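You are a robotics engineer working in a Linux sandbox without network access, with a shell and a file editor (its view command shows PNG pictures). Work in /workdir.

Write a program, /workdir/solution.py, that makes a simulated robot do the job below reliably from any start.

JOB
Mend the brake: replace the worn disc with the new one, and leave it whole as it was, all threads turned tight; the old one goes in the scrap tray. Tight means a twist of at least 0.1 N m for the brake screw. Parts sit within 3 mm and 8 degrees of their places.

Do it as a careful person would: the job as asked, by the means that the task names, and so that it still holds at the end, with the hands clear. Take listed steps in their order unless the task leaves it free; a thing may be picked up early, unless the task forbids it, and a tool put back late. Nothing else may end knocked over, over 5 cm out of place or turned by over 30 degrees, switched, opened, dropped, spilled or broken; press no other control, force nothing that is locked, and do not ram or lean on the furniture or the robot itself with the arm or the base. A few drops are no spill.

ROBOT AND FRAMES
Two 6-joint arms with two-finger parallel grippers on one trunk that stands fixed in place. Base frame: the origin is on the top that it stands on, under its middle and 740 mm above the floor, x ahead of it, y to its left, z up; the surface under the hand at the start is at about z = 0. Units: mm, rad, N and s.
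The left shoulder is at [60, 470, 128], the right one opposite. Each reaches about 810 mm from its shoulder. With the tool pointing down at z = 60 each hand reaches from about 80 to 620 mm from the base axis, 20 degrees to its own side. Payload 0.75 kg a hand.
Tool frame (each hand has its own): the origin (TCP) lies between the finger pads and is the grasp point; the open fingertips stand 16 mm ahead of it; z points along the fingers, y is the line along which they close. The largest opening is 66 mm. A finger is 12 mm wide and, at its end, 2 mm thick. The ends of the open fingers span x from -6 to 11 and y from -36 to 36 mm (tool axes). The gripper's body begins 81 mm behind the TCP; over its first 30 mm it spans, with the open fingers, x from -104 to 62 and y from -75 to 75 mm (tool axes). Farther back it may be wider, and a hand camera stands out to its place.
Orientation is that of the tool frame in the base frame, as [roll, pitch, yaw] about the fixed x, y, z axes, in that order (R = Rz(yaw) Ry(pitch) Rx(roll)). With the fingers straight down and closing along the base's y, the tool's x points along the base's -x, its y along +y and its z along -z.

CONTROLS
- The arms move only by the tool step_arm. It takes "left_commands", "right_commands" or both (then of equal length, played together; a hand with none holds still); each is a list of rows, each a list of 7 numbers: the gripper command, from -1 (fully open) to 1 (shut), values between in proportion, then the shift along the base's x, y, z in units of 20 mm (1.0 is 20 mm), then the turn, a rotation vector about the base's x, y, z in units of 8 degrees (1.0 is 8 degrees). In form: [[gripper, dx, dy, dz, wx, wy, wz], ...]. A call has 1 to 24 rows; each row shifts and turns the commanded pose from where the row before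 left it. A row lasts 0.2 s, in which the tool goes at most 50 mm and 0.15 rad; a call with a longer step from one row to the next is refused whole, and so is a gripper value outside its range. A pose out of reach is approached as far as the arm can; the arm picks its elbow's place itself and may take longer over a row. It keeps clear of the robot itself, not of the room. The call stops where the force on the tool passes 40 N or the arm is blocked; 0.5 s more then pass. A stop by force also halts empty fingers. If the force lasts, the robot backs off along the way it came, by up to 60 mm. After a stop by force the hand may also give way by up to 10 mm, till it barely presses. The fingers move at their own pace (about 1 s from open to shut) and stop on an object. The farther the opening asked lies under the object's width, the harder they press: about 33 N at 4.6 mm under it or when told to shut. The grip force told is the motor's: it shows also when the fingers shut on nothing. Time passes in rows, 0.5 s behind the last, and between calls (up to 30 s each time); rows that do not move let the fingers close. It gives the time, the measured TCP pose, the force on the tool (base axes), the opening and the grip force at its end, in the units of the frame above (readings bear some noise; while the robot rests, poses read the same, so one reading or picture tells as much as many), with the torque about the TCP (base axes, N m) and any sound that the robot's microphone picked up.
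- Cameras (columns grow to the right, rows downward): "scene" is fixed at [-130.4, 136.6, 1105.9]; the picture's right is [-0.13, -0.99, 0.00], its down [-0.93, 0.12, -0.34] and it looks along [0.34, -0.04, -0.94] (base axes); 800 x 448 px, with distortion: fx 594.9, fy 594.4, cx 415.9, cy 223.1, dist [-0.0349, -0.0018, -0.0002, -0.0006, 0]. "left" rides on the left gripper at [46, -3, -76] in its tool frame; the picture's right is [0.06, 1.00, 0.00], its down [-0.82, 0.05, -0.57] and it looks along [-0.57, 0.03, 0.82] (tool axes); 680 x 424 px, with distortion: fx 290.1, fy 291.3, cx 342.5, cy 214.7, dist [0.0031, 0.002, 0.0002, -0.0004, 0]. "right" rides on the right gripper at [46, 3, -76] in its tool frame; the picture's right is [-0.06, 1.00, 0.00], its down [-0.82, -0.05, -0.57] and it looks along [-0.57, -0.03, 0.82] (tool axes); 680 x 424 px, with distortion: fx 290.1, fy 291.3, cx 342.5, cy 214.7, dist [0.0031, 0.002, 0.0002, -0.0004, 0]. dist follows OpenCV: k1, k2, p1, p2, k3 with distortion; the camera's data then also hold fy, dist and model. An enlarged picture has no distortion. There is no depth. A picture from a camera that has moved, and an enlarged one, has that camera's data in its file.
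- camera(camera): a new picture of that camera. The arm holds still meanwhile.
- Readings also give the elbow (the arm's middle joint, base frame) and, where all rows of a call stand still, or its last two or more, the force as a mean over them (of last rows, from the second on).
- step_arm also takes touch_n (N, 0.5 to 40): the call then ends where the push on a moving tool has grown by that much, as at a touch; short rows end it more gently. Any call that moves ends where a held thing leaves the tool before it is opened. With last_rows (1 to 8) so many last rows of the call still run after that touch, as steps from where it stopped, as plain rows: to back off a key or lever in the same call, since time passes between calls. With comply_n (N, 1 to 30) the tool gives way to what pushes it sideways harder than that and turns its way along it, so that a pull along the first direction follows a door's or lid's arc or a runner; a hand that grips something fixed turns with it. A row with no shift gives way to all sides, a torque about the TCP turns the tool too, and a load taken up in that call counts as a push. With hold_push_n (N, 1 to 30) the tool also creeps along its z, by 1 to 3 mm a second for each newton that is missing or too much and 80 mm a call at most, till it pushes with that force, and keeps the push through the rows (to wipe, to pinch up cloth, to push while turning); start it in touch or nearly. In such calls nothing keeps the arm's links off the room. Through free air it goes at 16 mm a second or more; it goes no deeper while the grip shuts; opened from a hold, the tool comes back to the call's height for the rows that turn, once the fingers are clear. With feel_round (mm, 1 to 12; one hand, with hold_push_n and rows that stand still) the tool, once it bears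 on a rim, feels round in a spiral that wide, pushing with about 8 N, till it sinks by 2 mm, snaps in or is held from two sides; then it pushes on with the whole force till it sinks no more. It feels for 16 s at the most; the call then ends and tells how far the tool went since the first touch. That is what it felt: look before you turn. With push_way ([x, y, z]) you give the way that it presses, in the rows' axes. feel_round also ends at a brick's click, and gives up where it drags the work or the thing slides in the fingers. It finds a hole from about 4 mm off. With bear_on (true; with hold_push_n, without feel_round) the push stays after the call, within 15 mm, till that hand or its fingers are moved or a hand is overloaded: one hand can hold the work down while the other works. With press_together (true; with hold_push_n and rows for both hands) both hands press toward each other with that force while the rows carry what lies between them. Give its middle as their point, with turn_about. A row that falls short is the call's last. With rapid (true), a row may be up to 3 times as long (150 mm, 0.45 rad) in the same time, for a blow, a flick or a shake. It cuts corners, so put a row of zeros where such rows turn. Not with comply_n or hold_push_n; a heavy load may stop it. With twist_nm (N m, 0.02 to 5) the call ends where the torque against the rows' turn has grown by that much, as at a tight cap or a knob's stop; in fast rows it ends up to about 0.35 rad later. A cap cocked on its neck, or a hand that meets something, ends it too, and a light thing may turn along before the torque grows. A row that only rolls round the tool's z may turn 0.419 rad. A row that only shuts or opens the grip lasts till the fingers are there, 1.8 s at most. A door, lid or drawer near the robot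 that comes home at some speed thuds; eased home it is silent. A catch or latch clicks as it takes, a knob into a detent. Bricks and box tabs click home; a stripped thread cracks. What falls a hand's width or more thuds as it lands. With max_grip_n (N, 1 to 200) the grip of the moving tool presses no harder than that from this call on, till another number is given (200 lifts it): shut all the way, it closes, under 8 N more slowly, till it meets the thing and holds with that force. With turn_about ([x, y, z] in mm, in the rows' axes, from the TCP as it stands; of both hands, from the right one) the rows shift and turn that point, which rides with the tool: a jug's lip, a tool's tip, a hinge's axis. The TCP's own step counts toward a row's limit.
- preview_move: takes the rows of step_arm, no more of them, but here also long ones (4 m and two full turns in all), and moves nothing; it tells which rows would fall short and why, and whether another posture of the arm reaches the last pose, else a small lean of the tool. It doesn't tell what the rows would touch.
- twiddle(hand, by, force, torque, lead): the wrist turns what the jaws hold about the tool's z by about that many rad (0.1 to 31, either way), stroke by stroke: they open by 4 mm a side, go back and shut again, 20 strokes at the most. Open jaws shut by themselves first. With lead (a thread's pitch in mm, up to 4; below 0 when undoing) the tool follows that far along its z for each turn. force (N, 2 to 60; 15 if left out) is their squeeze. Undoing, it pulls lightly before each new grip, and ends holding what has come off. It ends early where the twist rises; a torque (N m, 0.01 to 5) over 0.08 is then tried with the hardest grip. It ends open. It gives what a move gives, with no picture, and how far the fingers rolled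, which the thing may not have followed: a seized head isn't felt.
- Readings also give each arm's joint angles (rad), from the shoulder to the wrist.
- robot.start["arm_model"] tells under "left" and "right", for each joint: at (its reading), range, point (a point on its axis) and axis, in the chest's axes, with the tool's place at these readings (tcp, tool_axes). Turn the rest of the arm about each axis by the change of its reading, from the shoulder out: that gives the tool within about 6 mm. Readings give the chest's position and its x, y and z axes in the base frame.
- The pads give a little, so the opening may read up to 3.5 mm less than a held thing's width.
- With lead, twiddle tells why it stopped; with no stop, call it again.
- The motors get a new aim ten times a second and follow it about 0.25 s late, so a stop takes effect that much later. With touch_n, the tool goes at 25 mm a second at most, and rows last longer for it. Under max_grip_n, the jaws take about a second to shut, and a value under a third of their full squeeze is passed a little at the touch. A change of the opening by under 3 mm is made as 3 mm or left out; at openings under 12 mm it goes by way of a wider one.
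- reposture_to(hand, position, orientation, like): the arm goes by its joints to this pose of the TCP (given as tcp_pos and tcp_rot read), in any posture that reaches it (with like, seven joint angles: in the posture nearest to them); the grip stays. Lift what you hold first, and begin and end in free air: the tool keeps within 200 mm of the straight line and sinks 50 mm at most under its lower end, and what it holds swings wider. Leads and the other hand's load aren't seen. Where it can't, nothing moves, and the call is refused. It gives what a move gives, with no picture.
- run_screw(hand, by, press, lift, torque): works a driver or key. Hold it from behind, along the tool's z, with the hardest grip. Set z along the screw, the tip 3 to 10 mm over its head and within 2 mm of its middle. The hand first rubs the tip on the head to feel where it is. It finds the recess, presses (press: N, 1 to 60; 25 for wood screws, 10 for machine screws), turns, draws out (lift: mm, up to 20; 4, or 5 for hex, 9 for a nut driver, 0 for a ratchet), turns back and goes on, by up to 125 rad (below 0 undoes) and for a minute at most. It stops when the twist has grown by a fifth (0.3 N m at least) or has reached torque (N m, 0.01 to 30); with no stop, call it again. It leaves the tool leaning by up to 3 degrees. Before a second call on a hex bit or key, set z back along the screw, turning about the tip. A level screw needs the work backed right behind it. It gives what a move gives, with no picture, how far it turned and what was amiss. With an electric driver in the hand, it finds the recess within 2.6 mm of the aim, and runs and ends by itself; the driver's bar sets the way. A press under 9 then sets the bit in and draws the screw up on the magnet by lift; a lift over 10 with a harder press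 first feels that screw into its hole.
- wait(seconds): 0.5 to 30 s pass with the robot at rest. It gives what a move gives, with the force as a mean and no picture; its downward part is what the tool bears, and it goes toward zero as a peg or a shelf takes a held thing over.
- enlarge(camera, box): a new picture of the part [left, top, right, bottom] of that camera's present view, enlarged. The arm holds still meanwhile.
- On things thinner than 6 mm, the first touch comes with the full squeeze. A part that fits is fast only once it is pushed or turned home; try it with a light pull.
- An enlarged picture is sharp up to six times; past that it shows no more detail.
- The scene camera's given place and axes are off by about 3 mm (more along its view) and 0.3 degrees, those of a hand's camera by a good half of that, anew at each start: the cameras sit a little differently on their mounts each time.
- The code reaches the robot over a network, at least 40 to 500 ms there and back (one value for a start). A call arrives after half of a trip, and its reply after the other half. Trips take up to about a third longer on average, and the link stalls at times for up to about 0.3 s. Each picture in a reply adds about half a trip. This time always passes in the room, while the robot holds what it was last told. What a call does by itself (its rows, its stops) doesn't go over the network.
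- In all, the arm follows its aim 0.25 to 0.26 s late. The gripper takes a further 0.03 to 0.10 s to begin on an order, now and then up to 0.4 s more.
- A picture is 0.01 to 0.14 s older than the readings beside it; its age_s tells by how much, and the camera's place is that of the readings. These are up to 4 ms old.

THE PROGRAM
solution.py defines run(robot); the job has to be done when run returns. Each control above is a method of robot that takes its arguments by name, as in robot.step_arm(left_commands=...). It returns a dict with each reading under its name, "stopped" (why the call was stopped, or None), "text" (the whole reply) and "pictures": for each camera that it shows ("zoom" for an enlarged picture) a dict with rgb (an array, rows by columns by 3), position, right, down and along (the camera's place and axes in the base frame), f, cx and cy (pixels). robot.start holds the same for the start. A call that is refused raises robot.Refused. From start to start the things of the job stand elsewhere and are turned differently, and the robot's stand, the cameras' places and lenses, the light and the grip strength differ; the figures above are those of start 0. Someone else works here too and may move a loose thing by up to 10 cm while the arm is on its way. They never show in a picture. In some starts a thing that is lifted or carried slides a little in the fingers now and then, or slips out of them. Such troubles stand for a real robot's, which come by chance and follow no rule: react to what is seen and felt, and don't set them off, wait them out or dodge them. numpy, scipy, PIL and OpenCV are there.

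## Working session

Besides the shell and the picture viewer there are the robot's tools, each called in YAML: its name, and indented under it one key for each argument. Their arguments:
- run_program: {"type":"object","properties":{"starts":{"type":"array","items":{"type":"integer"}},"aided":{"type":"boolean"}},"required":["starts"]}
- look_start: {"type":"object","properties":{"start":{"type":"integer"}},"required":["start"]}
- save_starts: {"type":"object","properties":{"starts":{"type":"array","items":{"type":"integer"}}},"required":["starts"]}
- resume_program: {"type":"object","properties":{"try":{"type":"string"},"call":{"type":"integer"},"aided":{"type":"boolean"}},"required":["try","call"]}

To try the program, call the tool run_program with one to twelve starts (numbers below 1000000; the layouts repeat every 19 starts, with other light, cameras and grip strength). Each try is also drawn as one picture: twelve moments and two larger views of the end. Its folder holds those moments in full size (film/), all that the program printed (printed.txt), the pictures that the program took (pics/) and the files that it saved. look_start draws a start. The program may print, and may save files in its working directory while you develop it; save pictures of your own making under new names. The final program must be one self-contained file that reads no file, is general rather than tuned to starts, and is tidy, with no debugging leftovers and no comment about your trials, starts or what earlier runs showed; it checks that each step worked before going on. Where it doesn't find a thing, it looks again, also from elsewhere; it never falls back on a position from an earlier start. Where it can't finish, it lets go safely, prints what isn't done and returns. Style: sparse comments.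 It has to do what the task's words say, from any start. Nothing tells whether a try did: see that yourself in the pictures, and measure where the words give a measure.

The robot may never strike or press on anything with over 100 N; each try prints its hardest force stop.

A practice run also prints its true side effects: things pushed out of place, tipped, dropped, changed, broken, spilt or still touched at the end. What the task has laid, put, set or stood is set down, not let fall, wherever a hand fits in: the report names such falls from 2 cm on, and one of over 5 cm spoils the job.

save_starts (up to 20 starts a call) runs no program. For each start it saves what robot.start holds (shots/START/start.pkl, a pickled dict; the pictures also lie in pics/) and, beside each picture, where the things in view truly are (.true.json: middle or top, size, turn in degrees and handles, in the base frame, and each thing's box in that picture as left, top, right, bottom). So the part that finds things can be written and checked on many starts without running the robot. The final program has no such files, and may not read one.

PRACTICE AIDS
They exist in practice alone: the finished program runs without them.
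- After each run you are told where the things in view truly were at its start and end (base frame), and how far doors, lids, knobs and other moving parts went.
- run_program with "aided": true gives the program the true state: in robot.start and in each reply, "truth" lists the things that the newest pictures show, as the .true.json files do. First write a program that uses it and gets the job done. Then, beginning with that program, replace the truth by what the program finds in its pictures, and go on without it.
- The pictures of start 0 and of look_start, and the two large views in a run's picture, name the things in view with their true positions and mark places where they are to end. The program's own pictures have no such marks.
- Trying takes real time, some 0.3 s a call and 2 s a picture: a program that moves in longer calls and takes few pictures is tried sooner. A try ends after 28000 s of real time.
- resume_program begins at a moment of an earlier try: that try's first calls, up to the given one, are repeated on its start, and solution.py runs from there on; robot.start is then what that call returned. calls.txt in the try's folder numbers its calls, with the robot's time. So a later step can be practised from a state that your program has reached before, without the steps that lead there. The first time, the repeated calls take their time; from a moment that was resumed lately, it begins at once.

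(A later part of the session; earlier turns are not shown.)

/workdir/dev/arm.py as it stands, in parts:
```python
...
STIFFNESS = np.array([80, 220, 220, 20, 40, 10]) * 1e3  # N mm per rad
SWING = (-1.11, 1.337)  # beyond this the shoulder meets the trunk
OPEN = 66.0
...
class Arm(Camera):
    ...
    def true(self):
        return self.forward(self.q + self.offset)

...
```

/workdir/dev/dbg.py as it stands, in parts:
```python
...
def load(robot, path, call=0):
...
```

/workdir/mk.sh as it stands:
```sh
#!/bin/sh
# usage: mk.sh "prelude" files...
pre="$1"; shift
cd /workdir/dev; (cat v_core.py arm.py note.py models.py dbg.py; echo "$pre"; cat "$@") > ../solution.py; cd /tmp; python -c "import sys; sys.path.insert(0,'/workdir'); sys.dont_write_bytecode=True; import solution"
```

```bash
cd /workdir && cat dev/screws.py dev/x23.py
```

```text
# ---------------------------------------------------------------- the driver

ROLL = 2.9  # the wrist's travel either way in a stroke
ACROSS, ALONG = 119.0, 114.5  # where the two grips lie on the handle


def crosswise(depth, back=0.0, side=0.0):
    """A hand across the driver's waist, its fingertips depth past the axis, in the driver's frame."""
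    R = rot((0, -back, 0)) @ np.c_[UP, (0, 1, 0), (-1, 0, 0)]
    return flat(0, 0, 0, side) @ pose((-depth, 0, ACROSS) - R @ (3.4, 0, TIP), R)


def room_beside(side):
    """The opening and depth with which the lower finger of a leaning hand clears the board and its rails."""
    sin, cos = np.sin(abs(side)), np.cos(side)
    opening = 35 - 5 * sin
    outer = opening / 2 + 1.65
    board = (14.5 - outer * sin) / cos
    rail = 11 * cos - 20.5 * sin + (20.5 * cos + 11 * sin - outer) / 0.45
    return opening, min(10.0, board, rail)


def lengthwise(turn):
    """A hand that holds the driver from behind, its fingertips against the collar."""
    return flat(0, 0, 0, turn) @ pose((0, 0, ALONG + TIP), np.diag([1.0, -1.0, -1.0]))


def swayed(D, widest):
    return [spun(D, (0, 0, 150), turn) for turn in np.radians(sorted(range(-widest, widest + 1, 3), key=abs))]


class Passing(Bench):
    """One hand picks the driver up across its waist; the other takes it over from behind, to turn it."""

    def see_driver(self, arm, D, reach=0, slide=0, holder=None, views=None):
        """The driver's pose near D. Its bands look alike from behind, so fits start all along it."""
        views, pivot, body = views or [arm.picture()], self.driver.pivot, DRIVER
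        if holder:
            body = DRIVER + [Solid("finger", [apply(inv(holder.hold), f.points)], 0) for f in finger_bulk(holder.width)]
        fits = []
        for reach, widest in ((reach, 9 * (reach > 15)), (reach + 8, 9), (reach + 20, 18)):
            near = locate(views[0], body, swayed(D, widest), self.driver.spread, (), reach, pivot)[0] if reach else D
            fits += [fit_pose(views, body, backed(near, z), (3, 3, 4, 2, 2, 6), (), (12, 6, 3, 2), pivot)
                     for z in np.arange(-slide, slide + 1, 3)]
            T, share, count = best_fit(fits)
            if share > 0.75:
                break
        log("  driver %.2f %d" % (share, count), len(fits), apply(inv(arm.true) @ T, [(0, 0, 0), (0, 0, 150)]).ravel(), "roll %.0f" % np.degrees(heading(inv(D) @ T)), "w", arm.width, arm.reply["clock"])  # DEV
        if share < 0.55 or count < 20:
            raise Failed("the driver is not where it should be")
        return T

    def grip_driver(self, arm, D, H, opening, holder=None):
        """Close a hand across the driver from 70 mm off, looking on the way."""
        up = D[:3, 0]
        for back, reach, within in ((30, 25, 2.0), (0, 8, 1.0)):
            D = facing(self.see_driver(arm, D, reach, 0, holder), up)
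            arm.opening = opening
            arm.move(backed(D @ H, back + 3), 20)
            arm.settle(backed(D @ H, back), within, within, 2.5, 6)
        if np.linalg.norm(arm.miss(D @ H)[0]) > 5 or not 19 < arm.grip(0) < 31:
            raise Failed("the driver was missed")
        arm.load, arm.hold = self.driver, inv(arm.true) @ D
        return D

    def pick_driver(self):
        D = facing(self.driver.T, UP)
        choices = [(abs(side) + 1.5 * back + 4 * (0.07 - spare) + np.linalg.norm(arm.rest[:3, 3] - D[:3, 3]) / 1000, arm, back, side)
                   for arm in self.arms for back in np.radians([0, 15, 30]) for side in np.radians(np.arange(-54, 55, 2))
                   for spare in (0.07, 0.02)
                   if all(arm.reach(backed(D @ crosswise(room_beside(side)[1], back, side), by), spare) is not None for by in (0, 70))]
        if not choices:
            raise Failed("the driver is out of reach")
        _, arm, back, side = min(choices, key=lambda c: c[0])
        opening, depth = room_beside(side)
        H = crosswise(depth, back, side)
        log("pick", arm.side, np.degrees([back, side]), opening, depth)  # DEV
        arm.opening, arm.focus = OPEN, FINGERTIPS
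        arm.travel(backed(D @ H, 70))
        D = self.grip_driver(arm, D, H, opening)
        self.rack = D, back, side, arm.offset
        arm.move(raised(arm.true, 40), 15)
        arm.hold = inv(arm.true) @ self.see_driver(arm, arm.true @ arm.hold)
        return arm

    def meeting(self, giver):
        """Where the driver is passed, with its x toward one arm and its handle toward the other; and that other's grip."""
        side = np.sign(giver.rest[1, 3])
        x, z = unit(np.array([[0, side, 1.0], [0, -side, 1.0]]))
        P = pose(np.array([235, 0, 260]) - 140 * z, np.c_[x, np.cross(z, x), z])
        return P, max((lengthwise(turn) for turn in (np.pi / 2, -np.pi / 2)), key=lambda K: (P @ K)[0, 0])

    def fetch_driver(self):
        giver = self.pick_driver()
        taker = self.other(giver)
        P, K = self.meeting(giver)
        giver.hold = facing(giver.hold, -UP)
        giver.travel(P @ inv(giver.hold))
        P = facing(self.see_driver(giver, giver.true @ giver.hold), -giver.true[:3, 2])
        giver.hold = inv(giver.true) @ P
        taker.opening, taker.focus = 50, FINGERTIPS
        taker.travel(P @ K @ pose((25, 0, -130)), 250)
        for back, reach, within in ((85, 25, 2.0), (30, 8, 1.2), (3, 0, 1.0), (0, 0, 0.7)):
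            P = self.see_driver(taker, P, reach, 9, giver)
            if back:
                taker.move(backed(P @ K, back + 3), 20)
            taker.settle(backed(P @ K, back), within, 1.5 * within, 1.5 * within, 6)
            taker.opening = 42
        if np.linalg.norm(taker.miss(P @ K)[0]) > 4 or not 19 < taker.grip(0) < 28:
            raise Failed("the driver was not taken over")
        taker.load, taker.hold, giver.load = self.driver, inv(taker.true) @ P, None
        giver.grip(48)
        giver.move(backed(giver.true, 55), 20)
        giver.travel(giver.rest, 200)
        taker.hold = inv(taker.true) @ self.see_driver(taker, taker.true @ taker.hold, 0, 6)
        return taker

    def return_driver(self, holder):
        arm = self.other(holder)
        _, back, side, _ = self.rack
        (P, K), H = self.meeting(arm), crosswise(room_beside(side)[1], back)
        holder.focus = FINGERTIPS
        holder.travel(P @ K)
        P = facing(self.see_driver(holder, holder.true @ holder.hold), (holder.true @ inv(K))[:3, 0])
        holder.hold = inv(holder.true) @ P
        arm.opening, arm.focus = 48, FINGERTIPS
        arm.travel(backed(P @ H, 70), 220)
        self.grip_driver(arm, P, H, 38, holder)
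        holder.load = None
        holder.grip(44)
        holder.move(backed(holder.true, 115), 25)
        holder.travel(holder.rest, 250)
        self.lay_driver(arm)

    def lay_driver(self, arm):
        D, back, side, offset = self.rack
        opening, depth = room_beside(side)
        H = crosswise(depth, back, side)
        arm.hold = facing(inv(arm.true) @ self.see_driver(arm, arm.true @ arm.hold), inv(H)[:3, 0])
        arm.offset = offset
        T = D @ inv(arm.hold)
        arm.travel(raised(T, 25))
        arm.settle(raised(T, 12), 1.5, 3, 1.5, 6)
        arm.follow([raised(T, z) for z in (8, 4, 0, -3)])
        log("  laid", *arm.miss(T), arm.force)  # DEV
        arm.load = None
        arm.grip(opening)
        arm.move(backed(arm.true, 45), 15)
        self.driver.T = self.see_driver(arm, D, 10)
        self.park(arm)


# ---------------------------------------------------------------- the screws

PRESS = 15.0
TIGHT = 0.16  # N m, well over what the job asks


class Screwing(Passing):
    def head(self, end, rise=0.0):
        return apply(self.motor.T, (end * PITCH, 0, HEAD_TOP + rise))

    def watch_tip(self, arm, reach=0, slide=0):
        """See the driver in the hand and the motor behind it."""
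        marks = np.vstack([apply(self.motor.T, oblong(55, 45, 76)), apply(arm.true @ arm.hold, (0, 0, 30))])
        close = arm.picture(marks, 1.1 + reach / 60)
        D = self.see_driver(arm, arm.true @ arm.hold, 0, slide, views=[close, arm.picture()] if slide else [close])
        arm.hold = inv(arm.true) @ D
        arm.focus = arm.hold[:3, 3]
        if not (self.align(arm, close, reach, [(D, DRIVER)]) or self.align(arm, close, reach + 21, [(D, DRIVER)])):
            raise Failed("the motor is not seen past the driver")
        return close

    def tip_from(self, arm, point):
        return apply(arm.true, arm.focus) - point

    def set_on(self, arm, head, way):
        arm.focus = arm.hold[:3, 3]
        arm.travel(arm.stance(head + 26 * UP, arm.focus, -way * ROLL), 122)
        self.watch_tip(arm, 25, 3)
        arm.move(arm.stance(head + 10 * UP, arm.focus, -way * ROLL))

    def stroke(self, arm, head, way, **options):
        """Lower the bit by the shoulder alone, bring the wrist's axis over it, press, turn, draw out and turn back.

        True if the screw held against the turn with the bit in its head."""
        self.watch_tip(arm, 4)
        height = np.clip(self.tip_from(arm, head)[2], 5, 8)
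        arm.settle(arm.stance(head + height * UP, arm.focus, arm.spin * arm.q[5]), 0.9, 2.5, 2.0, 6)
        log("hover tip", self.tip_from(arm, head), "lean %.1f" % lean(arm.true), arm.reply["clock"], arm.bias * 1000)  # DEV
        J, free, height = arm.leverage[:3], arm.q + arm.bias, self.tip_from(arm, head)[2]
        lift, push = np.eye(6)[1] / J[2, 1], J.T @ arm.true[:3, 2] / STIFFNESS
        shift = np.r_[np.linalg.solve(J[:, :3], arm.true[:3, :2] @ arm.focus[:2]), 0, 0, 0]
        touch = free - np.sign(lift) * FRICTION_BAND - (height + 2) * lift + 3 * push
        arm.play([arm.command(q) for q in ((free + touch) / 2, touch, touch)])
        log("   touch", self.tip_from(arm, head), arm.force)  # DEV
        firm = touch + np.where(lift, PRESS - np.clip(arm.force[2], 2, 20), PRESS - 5) * push
        firm += shift + FRICTION_BAND * np.clip(shift / 0.004, -1, 1) * (lift == 0)
        last = way * arm.spin * ROLL
        rolls = np.interp(np.arange(1, 18), (0, 7, 17), (arm.q[5], -0.37 * last, last))
        arm.play([arm.command(q) for q in [firm] * 2 + [np.r_[firm[:5], r] for r in rolls]], **options)
        held = "torque" in (arm.stopped or "")
        log("TURNED tip", self.tip_from(arm, head), "F", arm.force, "tw %.2f" % arm.twist, "q6 %.2f" % arm.q[5], "w", arm.width, held, arm.reply["clock"])  # DEV
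        if held:
            self.watch_tip(arm)
            held = np.hypot(*self.tip_from(arm, head)[:2]) < 2.5
            log("   seen", self.tip_from(arm, head), held, true_screw(head))  # DEV
        clear = max(2.5, self.tip_from(arm, head)[2] + 4.5)
        up = np.r_[free[:5], arm.q[5] - 0.06 * np.sign(last)] + np.sign(lift) * FRICTION_BAND + (clear + 2 - height) * lift
        for _ in range(4):
            arm.play([arm.command(up)] * 2)
            if self.tip_from(arm, head)[2] > clear:
                break
            up += 3 * lift
        log("   up", self.tip_from(arm, head), _)  # DEV
        arm.play([arm.command(np.r_[up[:5], r]) for r in np.linspace(up[5], -last, 2 + int(abs(up[5] + last) / 0.41))[1:]])
        return held

    def rise(self, arm, end):
        """How far a screw's head stands over its seat, seen from aside."""
        away = unit((arm.points[0] - self.head(end)) * (1, 1, 0))
        arm.travel(arm.stance(self.head(end, 28) + 125 * away, arm.focus, np.sign(arm.spin * arm.q[5]) * np.pi / 2, 0.05), 122)
        D, M = arm.true @ arm.hold, self.motor.T
        view = arm.picture(apply(M, oblong(50, 36, 90)), 1.45)
        if not self.align(arm, view, 21, [(D, DRIVER)]):
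            raise Failed("the motor is not seen past the driver")
        T, share, count = best_fit(fit_pose([view], HEAD, M @ flat(end * PITCH, 0, z), (0.2, 0.2, 2, 0.3, 0.3, 0.1), [(M, COVER[:3])],
                                            (6, 3, 2), (0, 0, HEAD_TOP)) for z in np.arange(0, 4.6, 0.75))
        log("RISE", apply(inv(M) @ T, (0, 0, 103)) - (end * PITCH, 0, 103), "%.2f" % share, count, true_screw(self.head(end)), arm.reply["clock"])  # DEV
        return T[2, 3]

    def undo(self, arm, end):
        rise, strokes, count = 0.0, 0, 5
        while strokes < 30:
            self.set_on(arm, self.head(end, rise), -1)
            for n in range(count):
                self.stroke(arm, self.head(end, min(THREAD, rise + 0.7 * n)), -1)
                log("      truth", true_screw(self.head(end)))  # DEV
            if rise > 3.0:
                return
            strokes += count
            rise = self.rise(arm, end)
            count = int(np.clip(np.ceil((THREAD + 0.6 * np.sign(rise - 3.0) - rise) / max(rise / strokes, 0.3)), 1, 5))
        raise Failed("a screw does not come undone")

    def tighten(self, arm, end):
        rise = THREAD
        for _ in range(5):
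            self.set_on(arm, self.head(end, rise), 1)
            held = any(self.stroke(arm, self.head(end, max(0, rise - 0.7 * n)), 1, twist_nm=TIGHT) for n in range(7))
            rise = self.rise(arm, end)
            if held and rise < 0.9:
                return
        raise Failed("a screw does not get tight")


class Job(Screwing):
    pass


def run(robot):
    job = Job(Spy(robot))
    job.survey()
    for t in (job.motor, job.driver, job.new, job.tray): log(t.name, t.middle, np.degrees(heading(t.T)), lean(t.T))
    save("surveyed", job)
    arm = job.fetch_driver()
    save("taken", job)
    for end in (1, -1): job.undo(arm, end)
    save("undone", job)
    job.return_driver(arm)
    save("returned", job)
```

View /workdir/start0/pics/000_scene.png

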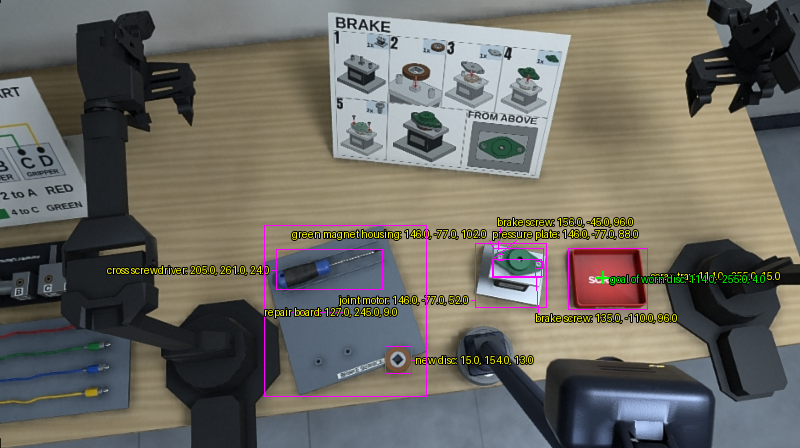

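```bash
cd /workdir && sed -i 's/^SWING = (-1.11, 1.337)/SWING = (-1.11, 1.334)/' dev/arm.py && ./mk.sh "" bench.py screws.py x23.py && python - <<'E'
import json
d=json.load(open('/workdir/shots/9/pics/000_scene.true.json')) if False else None
import glob
print(glob.glob('/workdir/shots/9/*'), glob.glob('/workdir/shots/9/pics/*'))
for f in glob.glob('/workdir/shots/9/**/*scene*.true.json', recursive=True):
    for t in json.load(open(f)) if isinstance(json.load(open(f)),list) else json.load(open(f)).get('things',json.load(open(f))): print(t)
E
```

```text
['/workdir/shots/9/start.pkl', '/workdir/shots/9/pics'] ['/workdir/shots/9/pics/000_scene.png', '/workdir/shots/9/pics/000_left.json', '/workdir/shots/9/pics/000_left.png', '/workdir/shots/9/pics/000_scene.json', '/workdir/shots/9/pics/000_scene.true.json', '/workdir/shots/9/pics/000_right.true.json', '/workdir/shots/9/pics/000_right.png', '/workdir/shots/9/pics/000_left.true.json', '/workdir/shots/9/pics/000_right.json']
{'name': 'joint motor', 'centre': [171.0, -14.0, 52.0], 'size': [120.0, 100.0, 104.0], 'yaw': -129.0, 'tilt': 0, 'foot_top_z': [0.0, 104.0], 'box': [309, 258, 392, 327]}
{'name': 'new disc', 'centre': [82.0, 196.0, 13.0], 'size': [46.0, 46.0, 8.0], 'yaw': 149.0, 'tilt': 0, 'foot_top_z': [9.0, 17.0], 'box': [236, 365, 277, 392]}
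{'name': 'pressure plate', 'centre': [171.0, -14.0, 88.0], 'size': [88.0, 50.0, 8.0], 'yaw': -129.0, 'tilt': 0, 'foot_top_z': [84.0, 92.0], 'box': [320, 255, 380, 266]}
{'name': 'green magnet housing', 'centre': [171.0, -14.0, 102.0], 'size': [88.0, 50.0, 20.0], 'yaw': -129.0, 'tilt': 0, 'foot_top_z': [92.0, 112.0], 'box': [320, 239, 380, 261]}
{'name': 'brake screw', 'centre': [192.0, 13.0, 96.0], 'size': [11.0, 11.0, 15.0], 'yaw': -129.0, 'tilt': 0, 'foot_top_z': [88.0, 103.0], 'box': [323, 248, 330, 252]}
{'name': 'brake screw', 'centre': [149.0, -40.0, 96.0], 'size': [11.0, 11.0, 15.0], 'yaw': -129.0, 'tilt': 0, 'foot_top_z': [88.0, 103.0], 'box': [370, 247, 376, 251]}
{'name': 'worn disc', 'centre': [171.0, -14.0, 80.0], 'size': [46.0, 46.0, 8.0], 'yaw': -129.0, 'tilt': 0, 'foot_top_z': [76.0, 84.0], 'box': [334, 264, 366, 271]}
{'name': 'scrap tray', 'top': [132.0, -247.0, 4.0], 'size': [120.0, 100.0], 'yaw': -94.0}
{'name': 'brake leaflet', 'centre': [446.0, -2.0, 133.0], 'size': [420.0, 193.0, 265.0], 'yaw': -82.0, 'tilt': 0, 'foot_top_z': [0.0, 265.0], 'box': [105, 113, 370, 321]}
{'name': 'scrap tray', 'centre': [132.0, -247.0, 15.0], 'size': [130.0, 110.0, 30.0], 'yaw': -94.0, 'tilt': 0, 'foot_top_z': [0.0, 30.0], 'box': [442, 250, 519, 298]}
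{'name': 'cross screwdriver', 'centre': [224.0, 246.0, 24.0], 'size': [204.0, 34.0, 31.0], 'yaw': -85.0, 'tilt': 0, 'foot_top_z': [9.0, 40.0], 'handles': [[219.0, 302.0, 24.0]], 'box': [77, 320, 236, 383]}
{'name': 'repair board', 'centre': [145.0, 239.0, 9.0], 'size': [240.0, 260.0, 17.0], 'yaw': -85.0, 'tilt': 0, 'foot_top_z': [0.0, 17.0], 'box': [50, 311, 346, 462]}
```

run_program:
  starts: [9,18,15]
  aided: true

```text
start 9: the program ran to its end; ended at 455 s after 255 calls; force stops 0; side effects: none; picture: runs/051_start9/film.png
truly, at the start (base frame, mm): joint motor middle [171.0, -14.0, 52.0], turned -129.0 degrees; new disc middle [82.0, 196.0, 13.0], turned 149.0 degrees; pressure plate middle [171.0, -14.0, 88.0], turned -129.0 degrees; green magnet housing middle [171.0, -14.0, 102.0], turned -129.0 degrees; brake screw middle [192.0, 13.0, 96.0], turned -129.0 degrees; brake screw middle [149.0, -40.0, 96.0], turned -129.0 degrees; worn disc middle [171.0, -14.0, 80.0], turned -129.0 degrees; scrap tray top [132.0, -247.0, 4.0], turned -94.0 degrees; brake leaflet middle [446.0, -2.0, 133.0], turned -82.0 degrees; scrap tray middle [132.0, -247.0, 15.0], turned -94.0 degrees; cross screwdriver middle [224.0, 246.0, 24.0], turned -85.0 degrees; repair board middle [145.0, 239.0, 9.0], turned -85.0 degrees
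truly, at the end (base frame, mm): joint motor middle [171.0, -14.0, 52.0], turned -129.0 degrees; new disc middle [82.0, 196.0, 13.0], turned 149.0 degrees; pressure plate middle [171.0, -14.0, 88.0], turned -129.0 degrees; green magnet housing middle [171.0, -14.0, 102.0], turned -129.0 degrees; brake screw middle [192.0, 12.0, 100.0], turned 128.0 degrees; brake screw middle [149.0, -40.0, 100.0], turned 147.0 degrees; worn disc middle [171.0, -14.0, 80.0], turned -129.0 degrees; scrap tray top [132.0, -247.0, 4.0], turned -94.0 degrees; cross screwdriver middle [225.0, 244.0, 24.0], turned -85.0 degrees; scrap tray middle [132.0, -247.0, 15.0], turned -94.0 degrees; repair board middle [145.0, 239.0, 9.0], turned -85.0 degrees
saved surveyed at 18 t 31.4
saved taken at 60 t 95.0
saved undone at 227 t 395.3
saved returned at 255 t 454.4

start 18: the program crashed; ended at 560 s after 328 calls; force stops 0; side effects: none; picture: runs/051_start18/film.png
truly, at the start (base frame, mm): joint motor middle [112.0, 29.0, 52.0], turned -92.0 degrees; new disc middle [265.0, 15.0, 4.0], turned -145.0 degrees; pressure plate middle [112.0, 29.0, 88.0], turned -92.0 degrees; green magnet housing middle [112.0, 29.0, 102.0], turned -92.0 degrees; brake screw middle [113.0, 63.0, 96.0], turned -92.0 degrees; brake screw middle [111.0, -5.0, 96.0], turned -92.0 degrees; worn disc middle [112.0, 29.0, 80.0], turned -92.0 degrees; scrap tray top [120.0, -241.0, 4.0], turned -92.0 degrees; brake leaflet middle [450.0, -12.0, 133.0], turned -101.0 degrees; cross screwdriver middle [213.0, 262.0, 24.0], turned -81.0 degrees; scrap tray middle [120.0, -241.0, 15.0], turned -92.0 degrees; repair board middle [134.0, 250.0, 9.0], turned -81.0 degrees
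truly, at the end (base frame, mm): joint motor middle [113.0, 28.0, 52.0], turned -85.0 degrees; new disc middle [265.0, 15.0, 4.0], turned -145.0 degrees; pressure plate middle [113.0, 28.0, 88.0], turned -86.0 degrees; green magnet housing middle [113.0, 28.0, 102.0], turned -85.0 degrees; brake screw middle [110.0, 62.0, 100.0], turned -124.0 degrees; brake screw middle [116.0, -6.0, 100.0], turned 133.0 degrees; worn disc middle [113.0, 28.0, 80.0], turned -86.0 degrees; scrap tray top [120.0, -241.0, 4.0], turned -92.0 degrees; cross screwdriver middle [120.0, -36.0, 202.0], turned 85.0 degrees; scrap tray middle [120.0, -241.0, 15.0], turned -92.0 degrees; brake leaflet middle [450.0, -12.0, 133.0], turned -101.0 degrees; repair board middle [134.0, 250.0, 9.0], turned -81.0 degrees
saved surveyed at 25 t 52.9
saved taken at 64 t 107.9
   !! 559.9 stopped in row 19 (right hand): the held thing left the tool; the commanded pose is now the measured one []
Traceback (most recent call last):
  File "solution.py", line 1235, in run
    for end in (1, -1): job.undo(arm, end)
                        ~~~~~~~~^^^^^^^^^^
  File "solution.py", line 1204, in undo
    self.stroke(arm, self.head(end, min(THREAD, rise + 0.7 * n)), -1)
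    ~~~~~~~~~~~^^^^^^^^^^^^^^^^^^^^^^^^^^^^^^^^^^^^^^^^^^^^^^^^^^^^^^
  File "solution.py", line 1168, in stroke
    arm.play([arm.command(q) for q in [firm] * 2 + [np.r_[firm[:5], r] for r in rolls]], **options)
    ~~~~~~~~^^^^^^^^^^^^^^^^^^^^^^^^^^^^^^^^^^^^^^^^^^^^^^^^^^^^^^^^^^^^^^^^^^^^^^^^^^^^^^^^^^^^^^^
  File "solution.py", line 609, in play
    raise Failed(f"the {name} slipped out of the hand")
<run_path>.Failed: the driver slipped out of the hand

start 15: the program crashed; ended at 323 s after 196 calls; force stops 0; side effects: none; picture: runs/051_start15/film.png
truly, at the start (base frame, mm): joint motor middle [173.0, 19.0, 52.0], turned 127.0 degrees; new disc middle [290.0, -154.0, 4.0], turned -27.0 degrees; pressure plate middle [173.0, 19.0, 88.0], turned 127.0 degrees; green magnet housing middle [173.0, 19.0, 102.0], turned 127.0 degrees; brake screw middle [153.0, 46.0, 96.0], turned 127.0 degrees; scrap tray top [138.0, 289.0, 4.0], turned 91.0 degrees; repair board middle [100.0, -246.0, 9.0], turned 85.0 degrees; scrap tray middle [138.0, 289.0, 15.0], turned 91.0 degrees; cross screwdriver middle [20.0, -239.0, 24.0], turned 85.0 degrees
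truly, at the end (base frame, mm): joint motor middle [173.0, 19.0, 52.0], turned 128.0 degrees; new disc middle [290.0, -154.0, 4.0], turned -27.0 degrees; pressure plate middle [173.0, 19.0, 88.0], turned 128.0 degrees; green magnet housing middle [173.0, 19.0, 102.0], turned 128.0 degrees; brake screw middle [152.0, 46.0, 100.0], turned -66.0 degrees; scrap tray top [138.0, 289.0, 4.0], turned 91.0 degrees; cross screwdriver middle [182.0, 25.0, 201.0], turned 157.0 degrees; scrap tray middle [138.0, 289.0, 15.0], turned 91.0 degrees; repair board middle [100.0, -246.0, 9.0], turned 85.0 degrees; yellow hose plug middle [226.0, -642.0, 16.0], turned 180.0 degrees; blue hose plug middle [185.0, -642.0, 16.0], turned 180.0 degrees; green hose plug middle [144.0, -642.0, 16.0], turned 180.0 degrees; red hose plug middle [103.0, -642.0, 16.0], turned 180.0 degrees; brake leaflet middle [-243.0, 36.0, 133.0], turned 92.0 degrees
saved surveyed at 18 t 31.5
   settle unsettled [ 0.26 -0.46 -0.36] [ 0.37 -0.22  0.13] bias [ -1.05 -15.67  -9.06   7.16  -2.92  -3.7 ]
saved taken at 60 t 95.0
   settle unsettled [-1.99 -1.68 -0.  ] [-0.26  0.31 -0.02] bias [  0.28 -21.32  -3.38   2.73  -8.84  -1.99]
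   !! 323.2 stopped in row 15 (left hand): the held thing left the tool; the commanded pose is now the measured one []
Traceback (most recent call last):
  File "solution.py", line 1235, in run
    for end in (1, -1): job.undo(arm, end)
                        ~~~~~~~~^^^^^^^^^^
  File "solution.py", line 1204, in undo
    self.stroke(arm, self.head(end, min(THREAD, rise + 0.7 * n)), -1)
    ~~~~~~~~~~~^^^^^^^^^^^^^^^^^^^^^^^^^^^^^^^^^^^^^^^^^^^^^^^^^^^^^^
  File "solution.py", line 1168, in stroke
    arm.play([arm.command(q) for q in [firm] * 2 + [np.r_[firm[:5], r] for r in rolls]], **options)
    ~~~~~~~~^^^^^^^^^^^^^^^^^^^^^^^^^^^^^^^^^^^^^^^^^^^^^^^^^^^^^^^^^^^^^^^^^^^^^^^^^^^^^^^^^^^^^^^
  File "solution.py", line 609, in play
    raise Failed(f"the {name} slipped out of the hand")
<run_path>.Failed: the driver slipped out of the hand
```

```bash
cd /workdir && for s in 9; do grep -v "fit\|driver 0" runs/051_start$s/log.txt | cut -c1-170; done
```

```text
motor [170.77 -13.77  90.  ] 50.44243359378357 0.0
driver [219.23 295.77  25.  ] -17.071113367360937 86.29093091157857
new disc [ 85.83 194.89  11.04] -31.387600588023655 0.498248156222169
tray [ 133.38 -250.31   25.  ] 85.15885131096586 0.5280389046206821
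pick left [0. 0.] 35.0 10.0
hover tip [-0.56 -0.83  4.84] lean 0.6 113.2 [  1.9  -24.35  -3.55  -0.68  -4.56   0.1 ]
   touch [-0.64 -2.58 -2.39] [ 0.9 -1.5  6.3]
TURNED tip [ 9.76  0.87 -2.6 ] F [-0.6 -5.4 10.7] tw 0.10 q6 -2.89 w 22.7 False 119.0
   up [ 3.7  -1.55  4.45] 0
      truth ([192.0, 13.0, 96.0], -129.0, 0)
hover tip [ 0.33 -0.48  3.86] lean 0.7 123.7 [  1.9  -24.35  -3.55  -0.68  -4.56   0.1 ]
   touch [ 1.1  -0.35 -1.62] [-0.1  2.2  7.9]
TURNED tip [ 2.74  2.95 -3.68] F [-1.2 -4.3  8.5] tw 0.04 q6 -2.89 w 22.5 False 130.0
   up [ 2.35 -1.08  5.88] 0
      truth ([192.0, 13.0, 97.0], 141.0, 0)
hover tip [0.   0.88 6.16] lean 1.0 134.7 [  1.9  -24.35  -3.55  -0.68  -4.56   0.1 ]
   touch [ 0.26  0.41 -2.72] [-2.7 -9.5 -0.9]
TURNED tip [ 3.91  5.98 -1.95] F [-0.1 -0.5 17.3] tw -0.01 q6 -2.89 w 22.7 False 141.2
   up [2.01 0.8  5.89] 0
      truth ([192.0, 13.0, 98.0], 112.0, 0)
hover tip [-0.12  0.8   5.42] lean 1.9 150.4 [  1.89 -26.38  -5.52  -0.61  -4.05  -0.55]
   touch [ 0.57 -0.03 -3.9 ] [-1.3 -4.8 -0.8]
TURNED tip [-0.96 -1.27 -2.9 ] F [-0.9 -4.8 15.4] tw 0.03 q6 -2.90 w 22.7 False 156.4
   up [-0.92 -0.37  5.96] 0
      truth ([192.0, 13.0, 98.0], 82.0, 0)
hover tip [0.61 0.19 7.78] lean 1.9 163.4 [  1.9  -28.51  -4.62   0.05  -5.74   0.19]
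   touch [ 0.97  0.7  -2.06] [-0.1 -0.5  2.1]
TURNED tip [ 0.23 -0.58 -4.53] F [ 0.4  1.4 16.3] tw 0.02 q6 -2.89 w 22.7 False 169.3
   up [ 0.16 -0.29  6.54] 0
      truth ([192.0, 13.0, 99.0], 50.0, 0)
RISE [ 0.04 -0.06  3.35] 0.82 33 ([192.0, 13.0, 99.0], 50.0, 0) 179.7
hover tip [-0.06 -0.81  7.57] lean 2.3 191.4 [  1.76 -25.24  -7.19   2.29  -4.5    1.42]
   touch [-0.04  0.39  2.11] [-2.8 -6.8  2.1]
TURNED tip [2.26 7.55 2.17] F [ 1.1  5.8 21.7] tw 0.03 q6 -2.89 w 23.0 False 197.3
   up [ 2.46  0.79 10.81] 0
      truth ([192.0, 13.0, 100.0], -109.0, 0)
hover tip [-0.41  1.    7.89] lean 1.4 207.4 [  1.78 -26.27  -3.48   1.35  -5.49  -0.57]
   touch [-0.74  0.55  1.8 ] [-2.3 -9.6  3.1]
TURNED tip [-0.08  6.5   1.39] F [ 0.8  1.7 20.9] tw 0.06 q6 -2.90 w 22.8 False 213.5
   up [-1.35  1.37  9.01] 0
      truth ([192.0, 12.0, 100.0], 128.0, 0)
hover tip [-0.2  -0.72  7.92] lean 4.1 227.0 [  1.85 -22.6   -8.53   0.43  -4.96  -0.28]
   touch [ 0.19  0.03 -0.72] [-0.1 -0.3  6. ]
TURNED tip [ 0.44  0.55 -1.13] F [ 0.8 -1.  15.3] tw 0.05 q6 -2.88 w 22.8 False 232.8
   up [-0.42  2.39  8.08] 0
      truth ([149.0, -40.0, 96.0], -124.0, 0)
hover tip [ 0.73 -0.11  7.03] lean 4.1 237.7 [  1.85 -22.6   -8.53   0.43  -4.96  -0.28]
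   touch [ 0.7  -0.19 -3.12] [-1.8 -6.3 -0.7]
TURNED tip [ 2.88  3.61 -3.3 ] F [ 2.4  3.8 15.9] tw 0.07 q6 -2.89 w 23.0 False 244.2
   up [ 1.19 -0.08  4.75] 0
      truth ([149.0, -40.0, 96.0], 36.0, 0)
hover tip [-0.38 -0.74  8.44] lean 3.8 248.9 [  1.85 -22.6   -8.53   0.43  -4.96  -0.28]
   touch [ 0.45 -0.66 -2.63] [-2.  -5.6  1.9]
TURNED tip [-0.38 -0.75 -2.03] F [ 1.4  0.4 18.1] tw 0.10 q6 -2.89 w 23.0 False 255.3
   up [-1.4   0.93  5.14] 0
      truth ([149.0, -40.0, 97.0], 7.0, 0)
hover tip [-0.75 -0.46  8.23] lean 3.9 262.8 [  1.52 -22.87  -7.47   2.34  -4.5    0.01]
   touch [-0.05 -0.26 -2.95] [0.2 0.5 5. ]
TURNED tip [-0.36 -1.37 -3.44] F [ 1.5 -2.4 12.1] tw 0.04 q6 -2.89 w 23.0 False 268.6
   up [-1.39 -0.1   4.8 ] 0
      truth ([149.0, -40.0, 98.0], -33.0, 0)
hover tip [-0.06  1.03  7.05] lean 4.1 278.6 [  1.69 -19.53  -6.51   1.94  -1.8    0.37]
   touch [ 0.02  1.55 -3.38] [-1.3 -4.3  1.2]
TURNED tip [ 0.75  1.71 -4.06] F [ 1.8 -1.8 15.4] tw 0.12 q6 -2.89 w 23.0 False 284.4
   up [-1.46  0.84  4.1 ] 0
      truth ([149.0, -40.0, 99.0], -117.0, 0)
RISE [-0.02 -0.03  2.66] 0.89 33 ([149.0, -40.0, 99.0], -117.0, 0) 293.9
hover tip [0.13 0.35 7.25] lean 5.1 303.5 [  1.44 -19.27  -5.48   2.57  -1.69   1.42]
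   touch [ 0.04  1.03 -1.42] [ 0.7 -0.1  4. ]
TURNED tip [ 0.64  0.73 -2.06] F [ 2.2  1.8 18.7] tw 0.07 q6 -2.89 w 23.0 False 309.3
   up [-0.88  0.72  6.76] 1
      truth ([149.0, -40.0, 100.0], 145.0, 0)
hover tip [-0.32 -0.44  7.41] lean 5.0 319.4 [  1.47 -17.93 -10.94   3.22  -1.2   -3.45]
   touch [-0.22 -0.09 -1.2 ] [ 0.7 -1.7  6.3]
TURNED tip [-2.05  2.5  -1.08] F [ 1.3 -2.7 15.2] tw 0.09 q6 -2.89 w 23.0 False 325.3
   up [-2.71 -0.03  5.35] 0
      truth ([149.0, -40.0, 100.0], 50.0, 0)
RISE [0.02 0.23 3.15] 0.73 27 ([149.0, -40.0, 100.0], 50.0, 0) 334.9
hover tip [-0.02  0.56  9.04] lean 5.3 344.5 [  1.63 -17.05  -6.04   2.63  -1.78   2.55]
   touch [-0.2  -0.92  1.16] [-0.5 -6.9  8.7]
TURNED tip [-2.83  0.9   1.29] F [ 2.1 -1.5 16.2] tw 0.06 q6 -2.89 w 23.0 False 350.3
   up [-3.65  1.02  8.01] 1
      truth ([149.0, -40.0, 100.0], -36.0, 0)
hover tip [-0.31 -0.24  8.07] lean 5.5 358.5 [  1.52 -19.43  -6.06   2.64  -4.23  -1.2 ]
   touch [-0.2  -0.32 -0.96] [-0.2 -4.   4.9]
TURNED tip [ 5.61  3.54 -1.19] F [ 2.7  0.  15.3] tw 0.13 q6 -2.89 w 23.0 False 364.4
   up [-0.57 -0.59  4.63] 0
      truth ([149.0, -40.0, 100.0], 61.0, 0)
hover tip [ 0.12 -0.    7.72] lean 4.9 370.5 [  1.26 -19.49  -3.74   3.06  -5.4   -0.5 ]
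   touch [ 0.19 -1.5  -1.33] [ 0.1 -6.3  4.5]
TURNED tip [ 0.66  1.22 -3.62] F [ 4.8  3.8 18.1] tw 0.03 q6 -2.89 w 23.0 False 376.4
   up [-1.43 -0.07  5.28] 1
      truth ([149.0, -40.0, 100.0], -163.0, 0)
hover tip [-0.74 -0.36  7.12] lean 5.0 384.7 [  0.99 -19.12  -9.41   2.49  -4.33   1.77]
   touch [-0.32  1.46 -2.89] [-0.3 -4.1  1.7]
TURNED tip [ 0.53  0.94 -4.  ] F [ 2.3 -3.2 15.4] tw 0.11 q6 -2.89 w 23.0 False 390.5
   up [-2.04  1.41  3.57] 0
      truth ([149.0, -40.0, 100.0], 147.0, 0)
  driver 1.00 61 1 [-114.2    -3.33   76.86   35.71   -0.96   72.39] roll 3 w 47.6 413.2
  laid [0.37 1.   1.41] [0.13 0.13 0.03] [-0.4  0.   9.6]
```

```bash
cd /workdir && for s in 15; do grep -v "fit" runs/051_start$s/log.txt | cut -c1-170 | tail -n +12; done
```

```text
  driver 0.59 86 21 [  0.06  -0.25 163.79  -0.92  -0.92  13.8 ] roll -5 w 42.0 73.1
  driver 0.69 85 21 [  0.03   0.65 136.37   4.85   2.22 -13.55] roll 3 w 42.0 80.9
  driver 0.69 56 15 [  3.01  -0.19 134.69  -1.07   2.44 -15.23] roll -3 w 26.8 84.9
  driver 0.93 218 9 [  6.56   0.17 137.28  -3.72  -0.4  -12.37] roll 40 w 26.8 100.5
  driver 0.89 152 1 [  6.59   0.4  136.12  -3.2   -0.45 -13.56] roll 1 w 26.8 102.8
hover tip [-0.83  0.52  6.54] lean 0.4 107.0 [  0.13 -23.87 -13.17  -1.55  -0.21  -0.14]
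   touch [ 0.49 -0.88  1.79] [-2.4  7.3  1.9]
TURNED tip [ 1.61 -5.38  0.87] F [-0.9  2.8 18.2] tw 0.10 q6 2.89 w 26.8 False 113.0
   up [-2.87 -0.38  8.  ] 0
      truth ([194.0, -8.0, 97.0], 42.0, 0)
  driver 0.88 149 1 [  3.62   1.38 135.78  -3.01  -0.46 -14.06] roll -0 w 26.7 117.7
hover tip [ 1.   -0.2   6.91] lean 0.6 122.8 [  0.29 -24.7   -3.34  -0.61  -4.51   0.62]
   touch [ 0.55 -1.42  1.37] [ 1.7 -6.  14.5]
TURNED tip [ 0.6  -2.23  1.21] F [ 0.2 -2.4 13. ] tw 0.13 q6 2.88 w 26.7 False 128.6
   up [-0.58 -0.06  8.14] 0
      truth ([194.0, -8.0, 97.0], -49.0, 0)
  driver 0.91 154 1 [  3.74   1.79 135.65  -3.07  -0.49 -14.18] roll -0 w 26.7 133.3
hover tip [-0.45  0.3  10.13] lean 0.4 135.6 [  0.28 -26.63   2.4    0.04  -8.1    0.21]
   touch [0.09 0.85 3.12] [-1.   8.6  5. ]
TURNED tip [ 0.92 -2.89  4.2 ] F [-0.7  8.4 15.6] tw 0.11 q6 2.89 w 26.6 False 141.4
   up [-1.11  1.76 10.35] 0
      truth ([194.0, -8.0, 98.0], -79.0, 0)
  driver 0.87 145 1 [ -0.63   1.36 135.93  -2.93  -0.45 -14.04] roll -0 w 26.6 146.0
hover tip [-0.52 -0.31  7.95] lean 0.6 150.2 [  0.13 -25.33   0.39   0.22  -9.33  -5.14]
   touch [ 0.55 -1.1   1.29] [-1.8  8.5  3.6]
TURNED tip [-0.1   1.28  0.9 ] F [-1.   5.9 19.2] tw 0.09 q6 2.89 w 26.6 False 156.0
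   up [-0.98 -0.17  9.01] 1
      truth ([194.0, -8.0, 99.0], -140.0, 0)
  driver 0.92 158 1 [  1.91   1.57 134.97  -2.91  -0.47 -14.94] roll -0 w 26.6 161.8
hover tip [ 0.45 -0.5   7.41] lean 0.9 163.4 [ -0.03 -22.99  -4.93   1.16  -6.53  -3.74]
   touch [ 0.46 -1.43  2.36] [-2.4  9.4  4.1]
TURNED tip [ 1.28 -1.26  1.7 ] F [ 0.   7.6 16.2] tw 0.10 q6 2.89 w 26.2 False 169.2
   up [ 1.03 -0.93  7.78] 0
      truth ([194.0, -8.0, 100.0], 130.0, 0)
RISE [0.02 0.03 3.81] 0.78 25 ([194.0, -8.0, 100.0], 130.0, 0) 179.6
  driver 0.95 204 3 [  0.55   2.89 134.82  -3.15  -0.55 -15.1 ] roll -2 w 26.2 185.6
  driver 0.89 151 1 [  2.01   2.98 134.86  -3.45  -0.57 -15.  ] roll 1 w 26.2 187.5
hover tip [-0.82 -0.07  6.01] lean 0.1 189.8 [  0.05 -24.14  -4.99   0.53  -6.19  -3.32]
   touch [-0.74  0.33  2.45] [ 1.  -1.3 11.2]
TURNED tip [-0.18 -1.89  2.41] F [0.  7.4 9.5] tw 0.13 q6 2.89 w 26.2 False 195.8
   up [-4.3   1.13 10.59] 0
      truth ([193.0, -8.0, 100.0], 101.0, 0)
  driver 0.89 150 1 [ -1.67   2.26 134.74  -3.15  -0.48 -15.23] roll 0 w 26.2 200.4
hover tip [-0.04  0.02  7.61] lean 0.5 205.5 [  0.32 -26.16   0.89  -0.03  -8.26  -1.68]
   touch [ 0.1  -0.12  1.16] [-1.1  3.5  4.5]
TURNED tip [-0.36  0.41  0.27] F [ 1.7 -3.  20.8] tw 0.12 q6 2.89 w 26.2 False 211.3
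   up [-1.4   2.02  6.3 ] 0
      truth ([194.0, -8.0, 100.0], 35.0, 0)
  driver 0.88 176 3 [ -0.11   2.43 135.51  -3.77  -0.55 -14.41] roll -1 w 26.1 218.9
  driver 0.90 45 1 [ -1.9    2.13 135.19  -3.63   0.15 -14.79] roll 0 w 26.1 220.9
hover tip [1.99 1.68 8.  ] lean 3.6 227.2 [  0.28 -21.32  -3.38   2.73  -8.84  -1.99]
   touch [-0.09 -0.   -0.79] [ 0.  -0.7  6.2]
TURNED tip [-0.    1.16 -0.99] F [ 1.   0.8 14.1] tw 0.07 q6 2.89 w 26.1 False 233.0
   up [0.38 3.39 4.73] 0
      truth ([153.0, 46.0, 97.0], 38.0, 0)
  driver 0.92 48 1 [ -0.27   2.04 135.4   -3.24   0.42 -14.56] roll -0 w 26.1 237.6
hover tip [ 0.27 -0.66  6.51] lean 3.9 240.0 [  0.28 -17.73  -5.24   1.11  -4.05  -0.83]
   touch [ 0.41  0.21 -0.13] [-0.4  3.1  4.6]
TURNED tip [ 0.51  0.03 -0.64] F [ 1.1  4.7 15.7] tw 0.08 q6 2.89 w 25.9 False 246.0
   up [-0.88 -0.34  7.93] 0
      truth ([153.0, 46.0, 97.0], -52.0, 0)
  driver 0.94 45 1 [ -1.58   2.15 134.8   -2.68   0.14 -15.19] roll 0 w 25.9 250.6
hover tip [-0.47  0.25  7.21] lean 3.6 252.1 [  0.26 -17.46  -6.84   0.58  -3.53   2.18]
   touch [-0.52  1.35  0.23] [-0.3  2.6  8. ]
TURNED tip [ 0.26  0.57 -0.2 ] F [ 0.7  2.5 13.6] tw 0.10 q6 2.88 w 25.9 False 257.9
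   up [-1.41  4.51  6.76] 0
      truth ([153.0, 46.0, 98.0], -142.0, 0)
  driver 0.90 43 1 [ -2.89   2.05 133.55  -2.02   0.02 -16.43] roll 0 w 25.9 262.6
hover tip [0.42 0.14 7.95] lean 3.6 265.0 [  0.14 -17.64  -7.68   1.54  -5.69  -0.27]
   touch [ 0.35 -0.18  3.21] [-1.2  4.9 11.2]
TURNED tip [-0.3   0.74  0.95] F [ 2.8 -1.4 14.5] tw 0.05 q6 2.88 w 25.9 False 270.8
   up [0.2  2.08 7.1 ] 0
      truth ([153.0, 46.0, 99.0], 128.0, 0)
  driver 0.91 43 1 [ -3.63   1.94 132.08  -1.16   0.11 -17.89] roll 0 w 25.9 275.5
hover tip [-0.05  0.43  7.75] lean 3.5 276.9 [  0.01 -17.53  -8.57   1.94  -5.62   0.98]
   touch [-0.57  1.33  2.46] [-0.1  7.7  7.1]
TURNED tip [0.08 3.35 2.16] F [ 3.  -1.1 20.3] tw 0.09 q6 2.89 w 25.8 False 282.7
   up [0.17 4.47 8.16] 0
      truth ([153.0, 46.0, 100.0], 36.0, 0)
RISE [-0.1  -0.08  3.75] 0.77 23 ([153.0, 46.0, 100.0], 36.0, 0) 292.6
  driver 0.88 181 3 [  0.49   2.15 133.89  -3.67  -0.5  -16.03] roll -2 w 25.6 298.6
  driver 0.92 48 1 [ -0.53   1.76 134.78  -3.95   0.44 -15.18] roll 1 w 25.6 300.7
hover tip [0.04 0.41 8.56] lean 4.1 303.1 [  0.05 -17.53  -7.64   1.6   -5.6    1.  ]
   touch [ 0.16 -0.55 -0.87] [-0.5  3.8  4.3]
TURNED tip [ 0.07 -0.38 -1.48] F [ 2.8 -3.5 19.6] tw 0.11 q6 2.89 w 25.6 False 308.9
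   up [-0.93  1.13  5.85] 0
      truth ([153.0, 46.0, 100.0], -57.0, 0)
  driver 0.94 44 2 [ -2.76   2.06 132.76  -0.57  -0.22 -17.21] roll 9 w 25.6 313.6
hover tip [-0.67  0.54  8.1 ] lean 4.1 318.1 [  0.24 -19.32  -6.21   2.16  -7.77   1.55]
   touch [-1.06  1.51  1.11] [-2.1  7.6  4.1]
```

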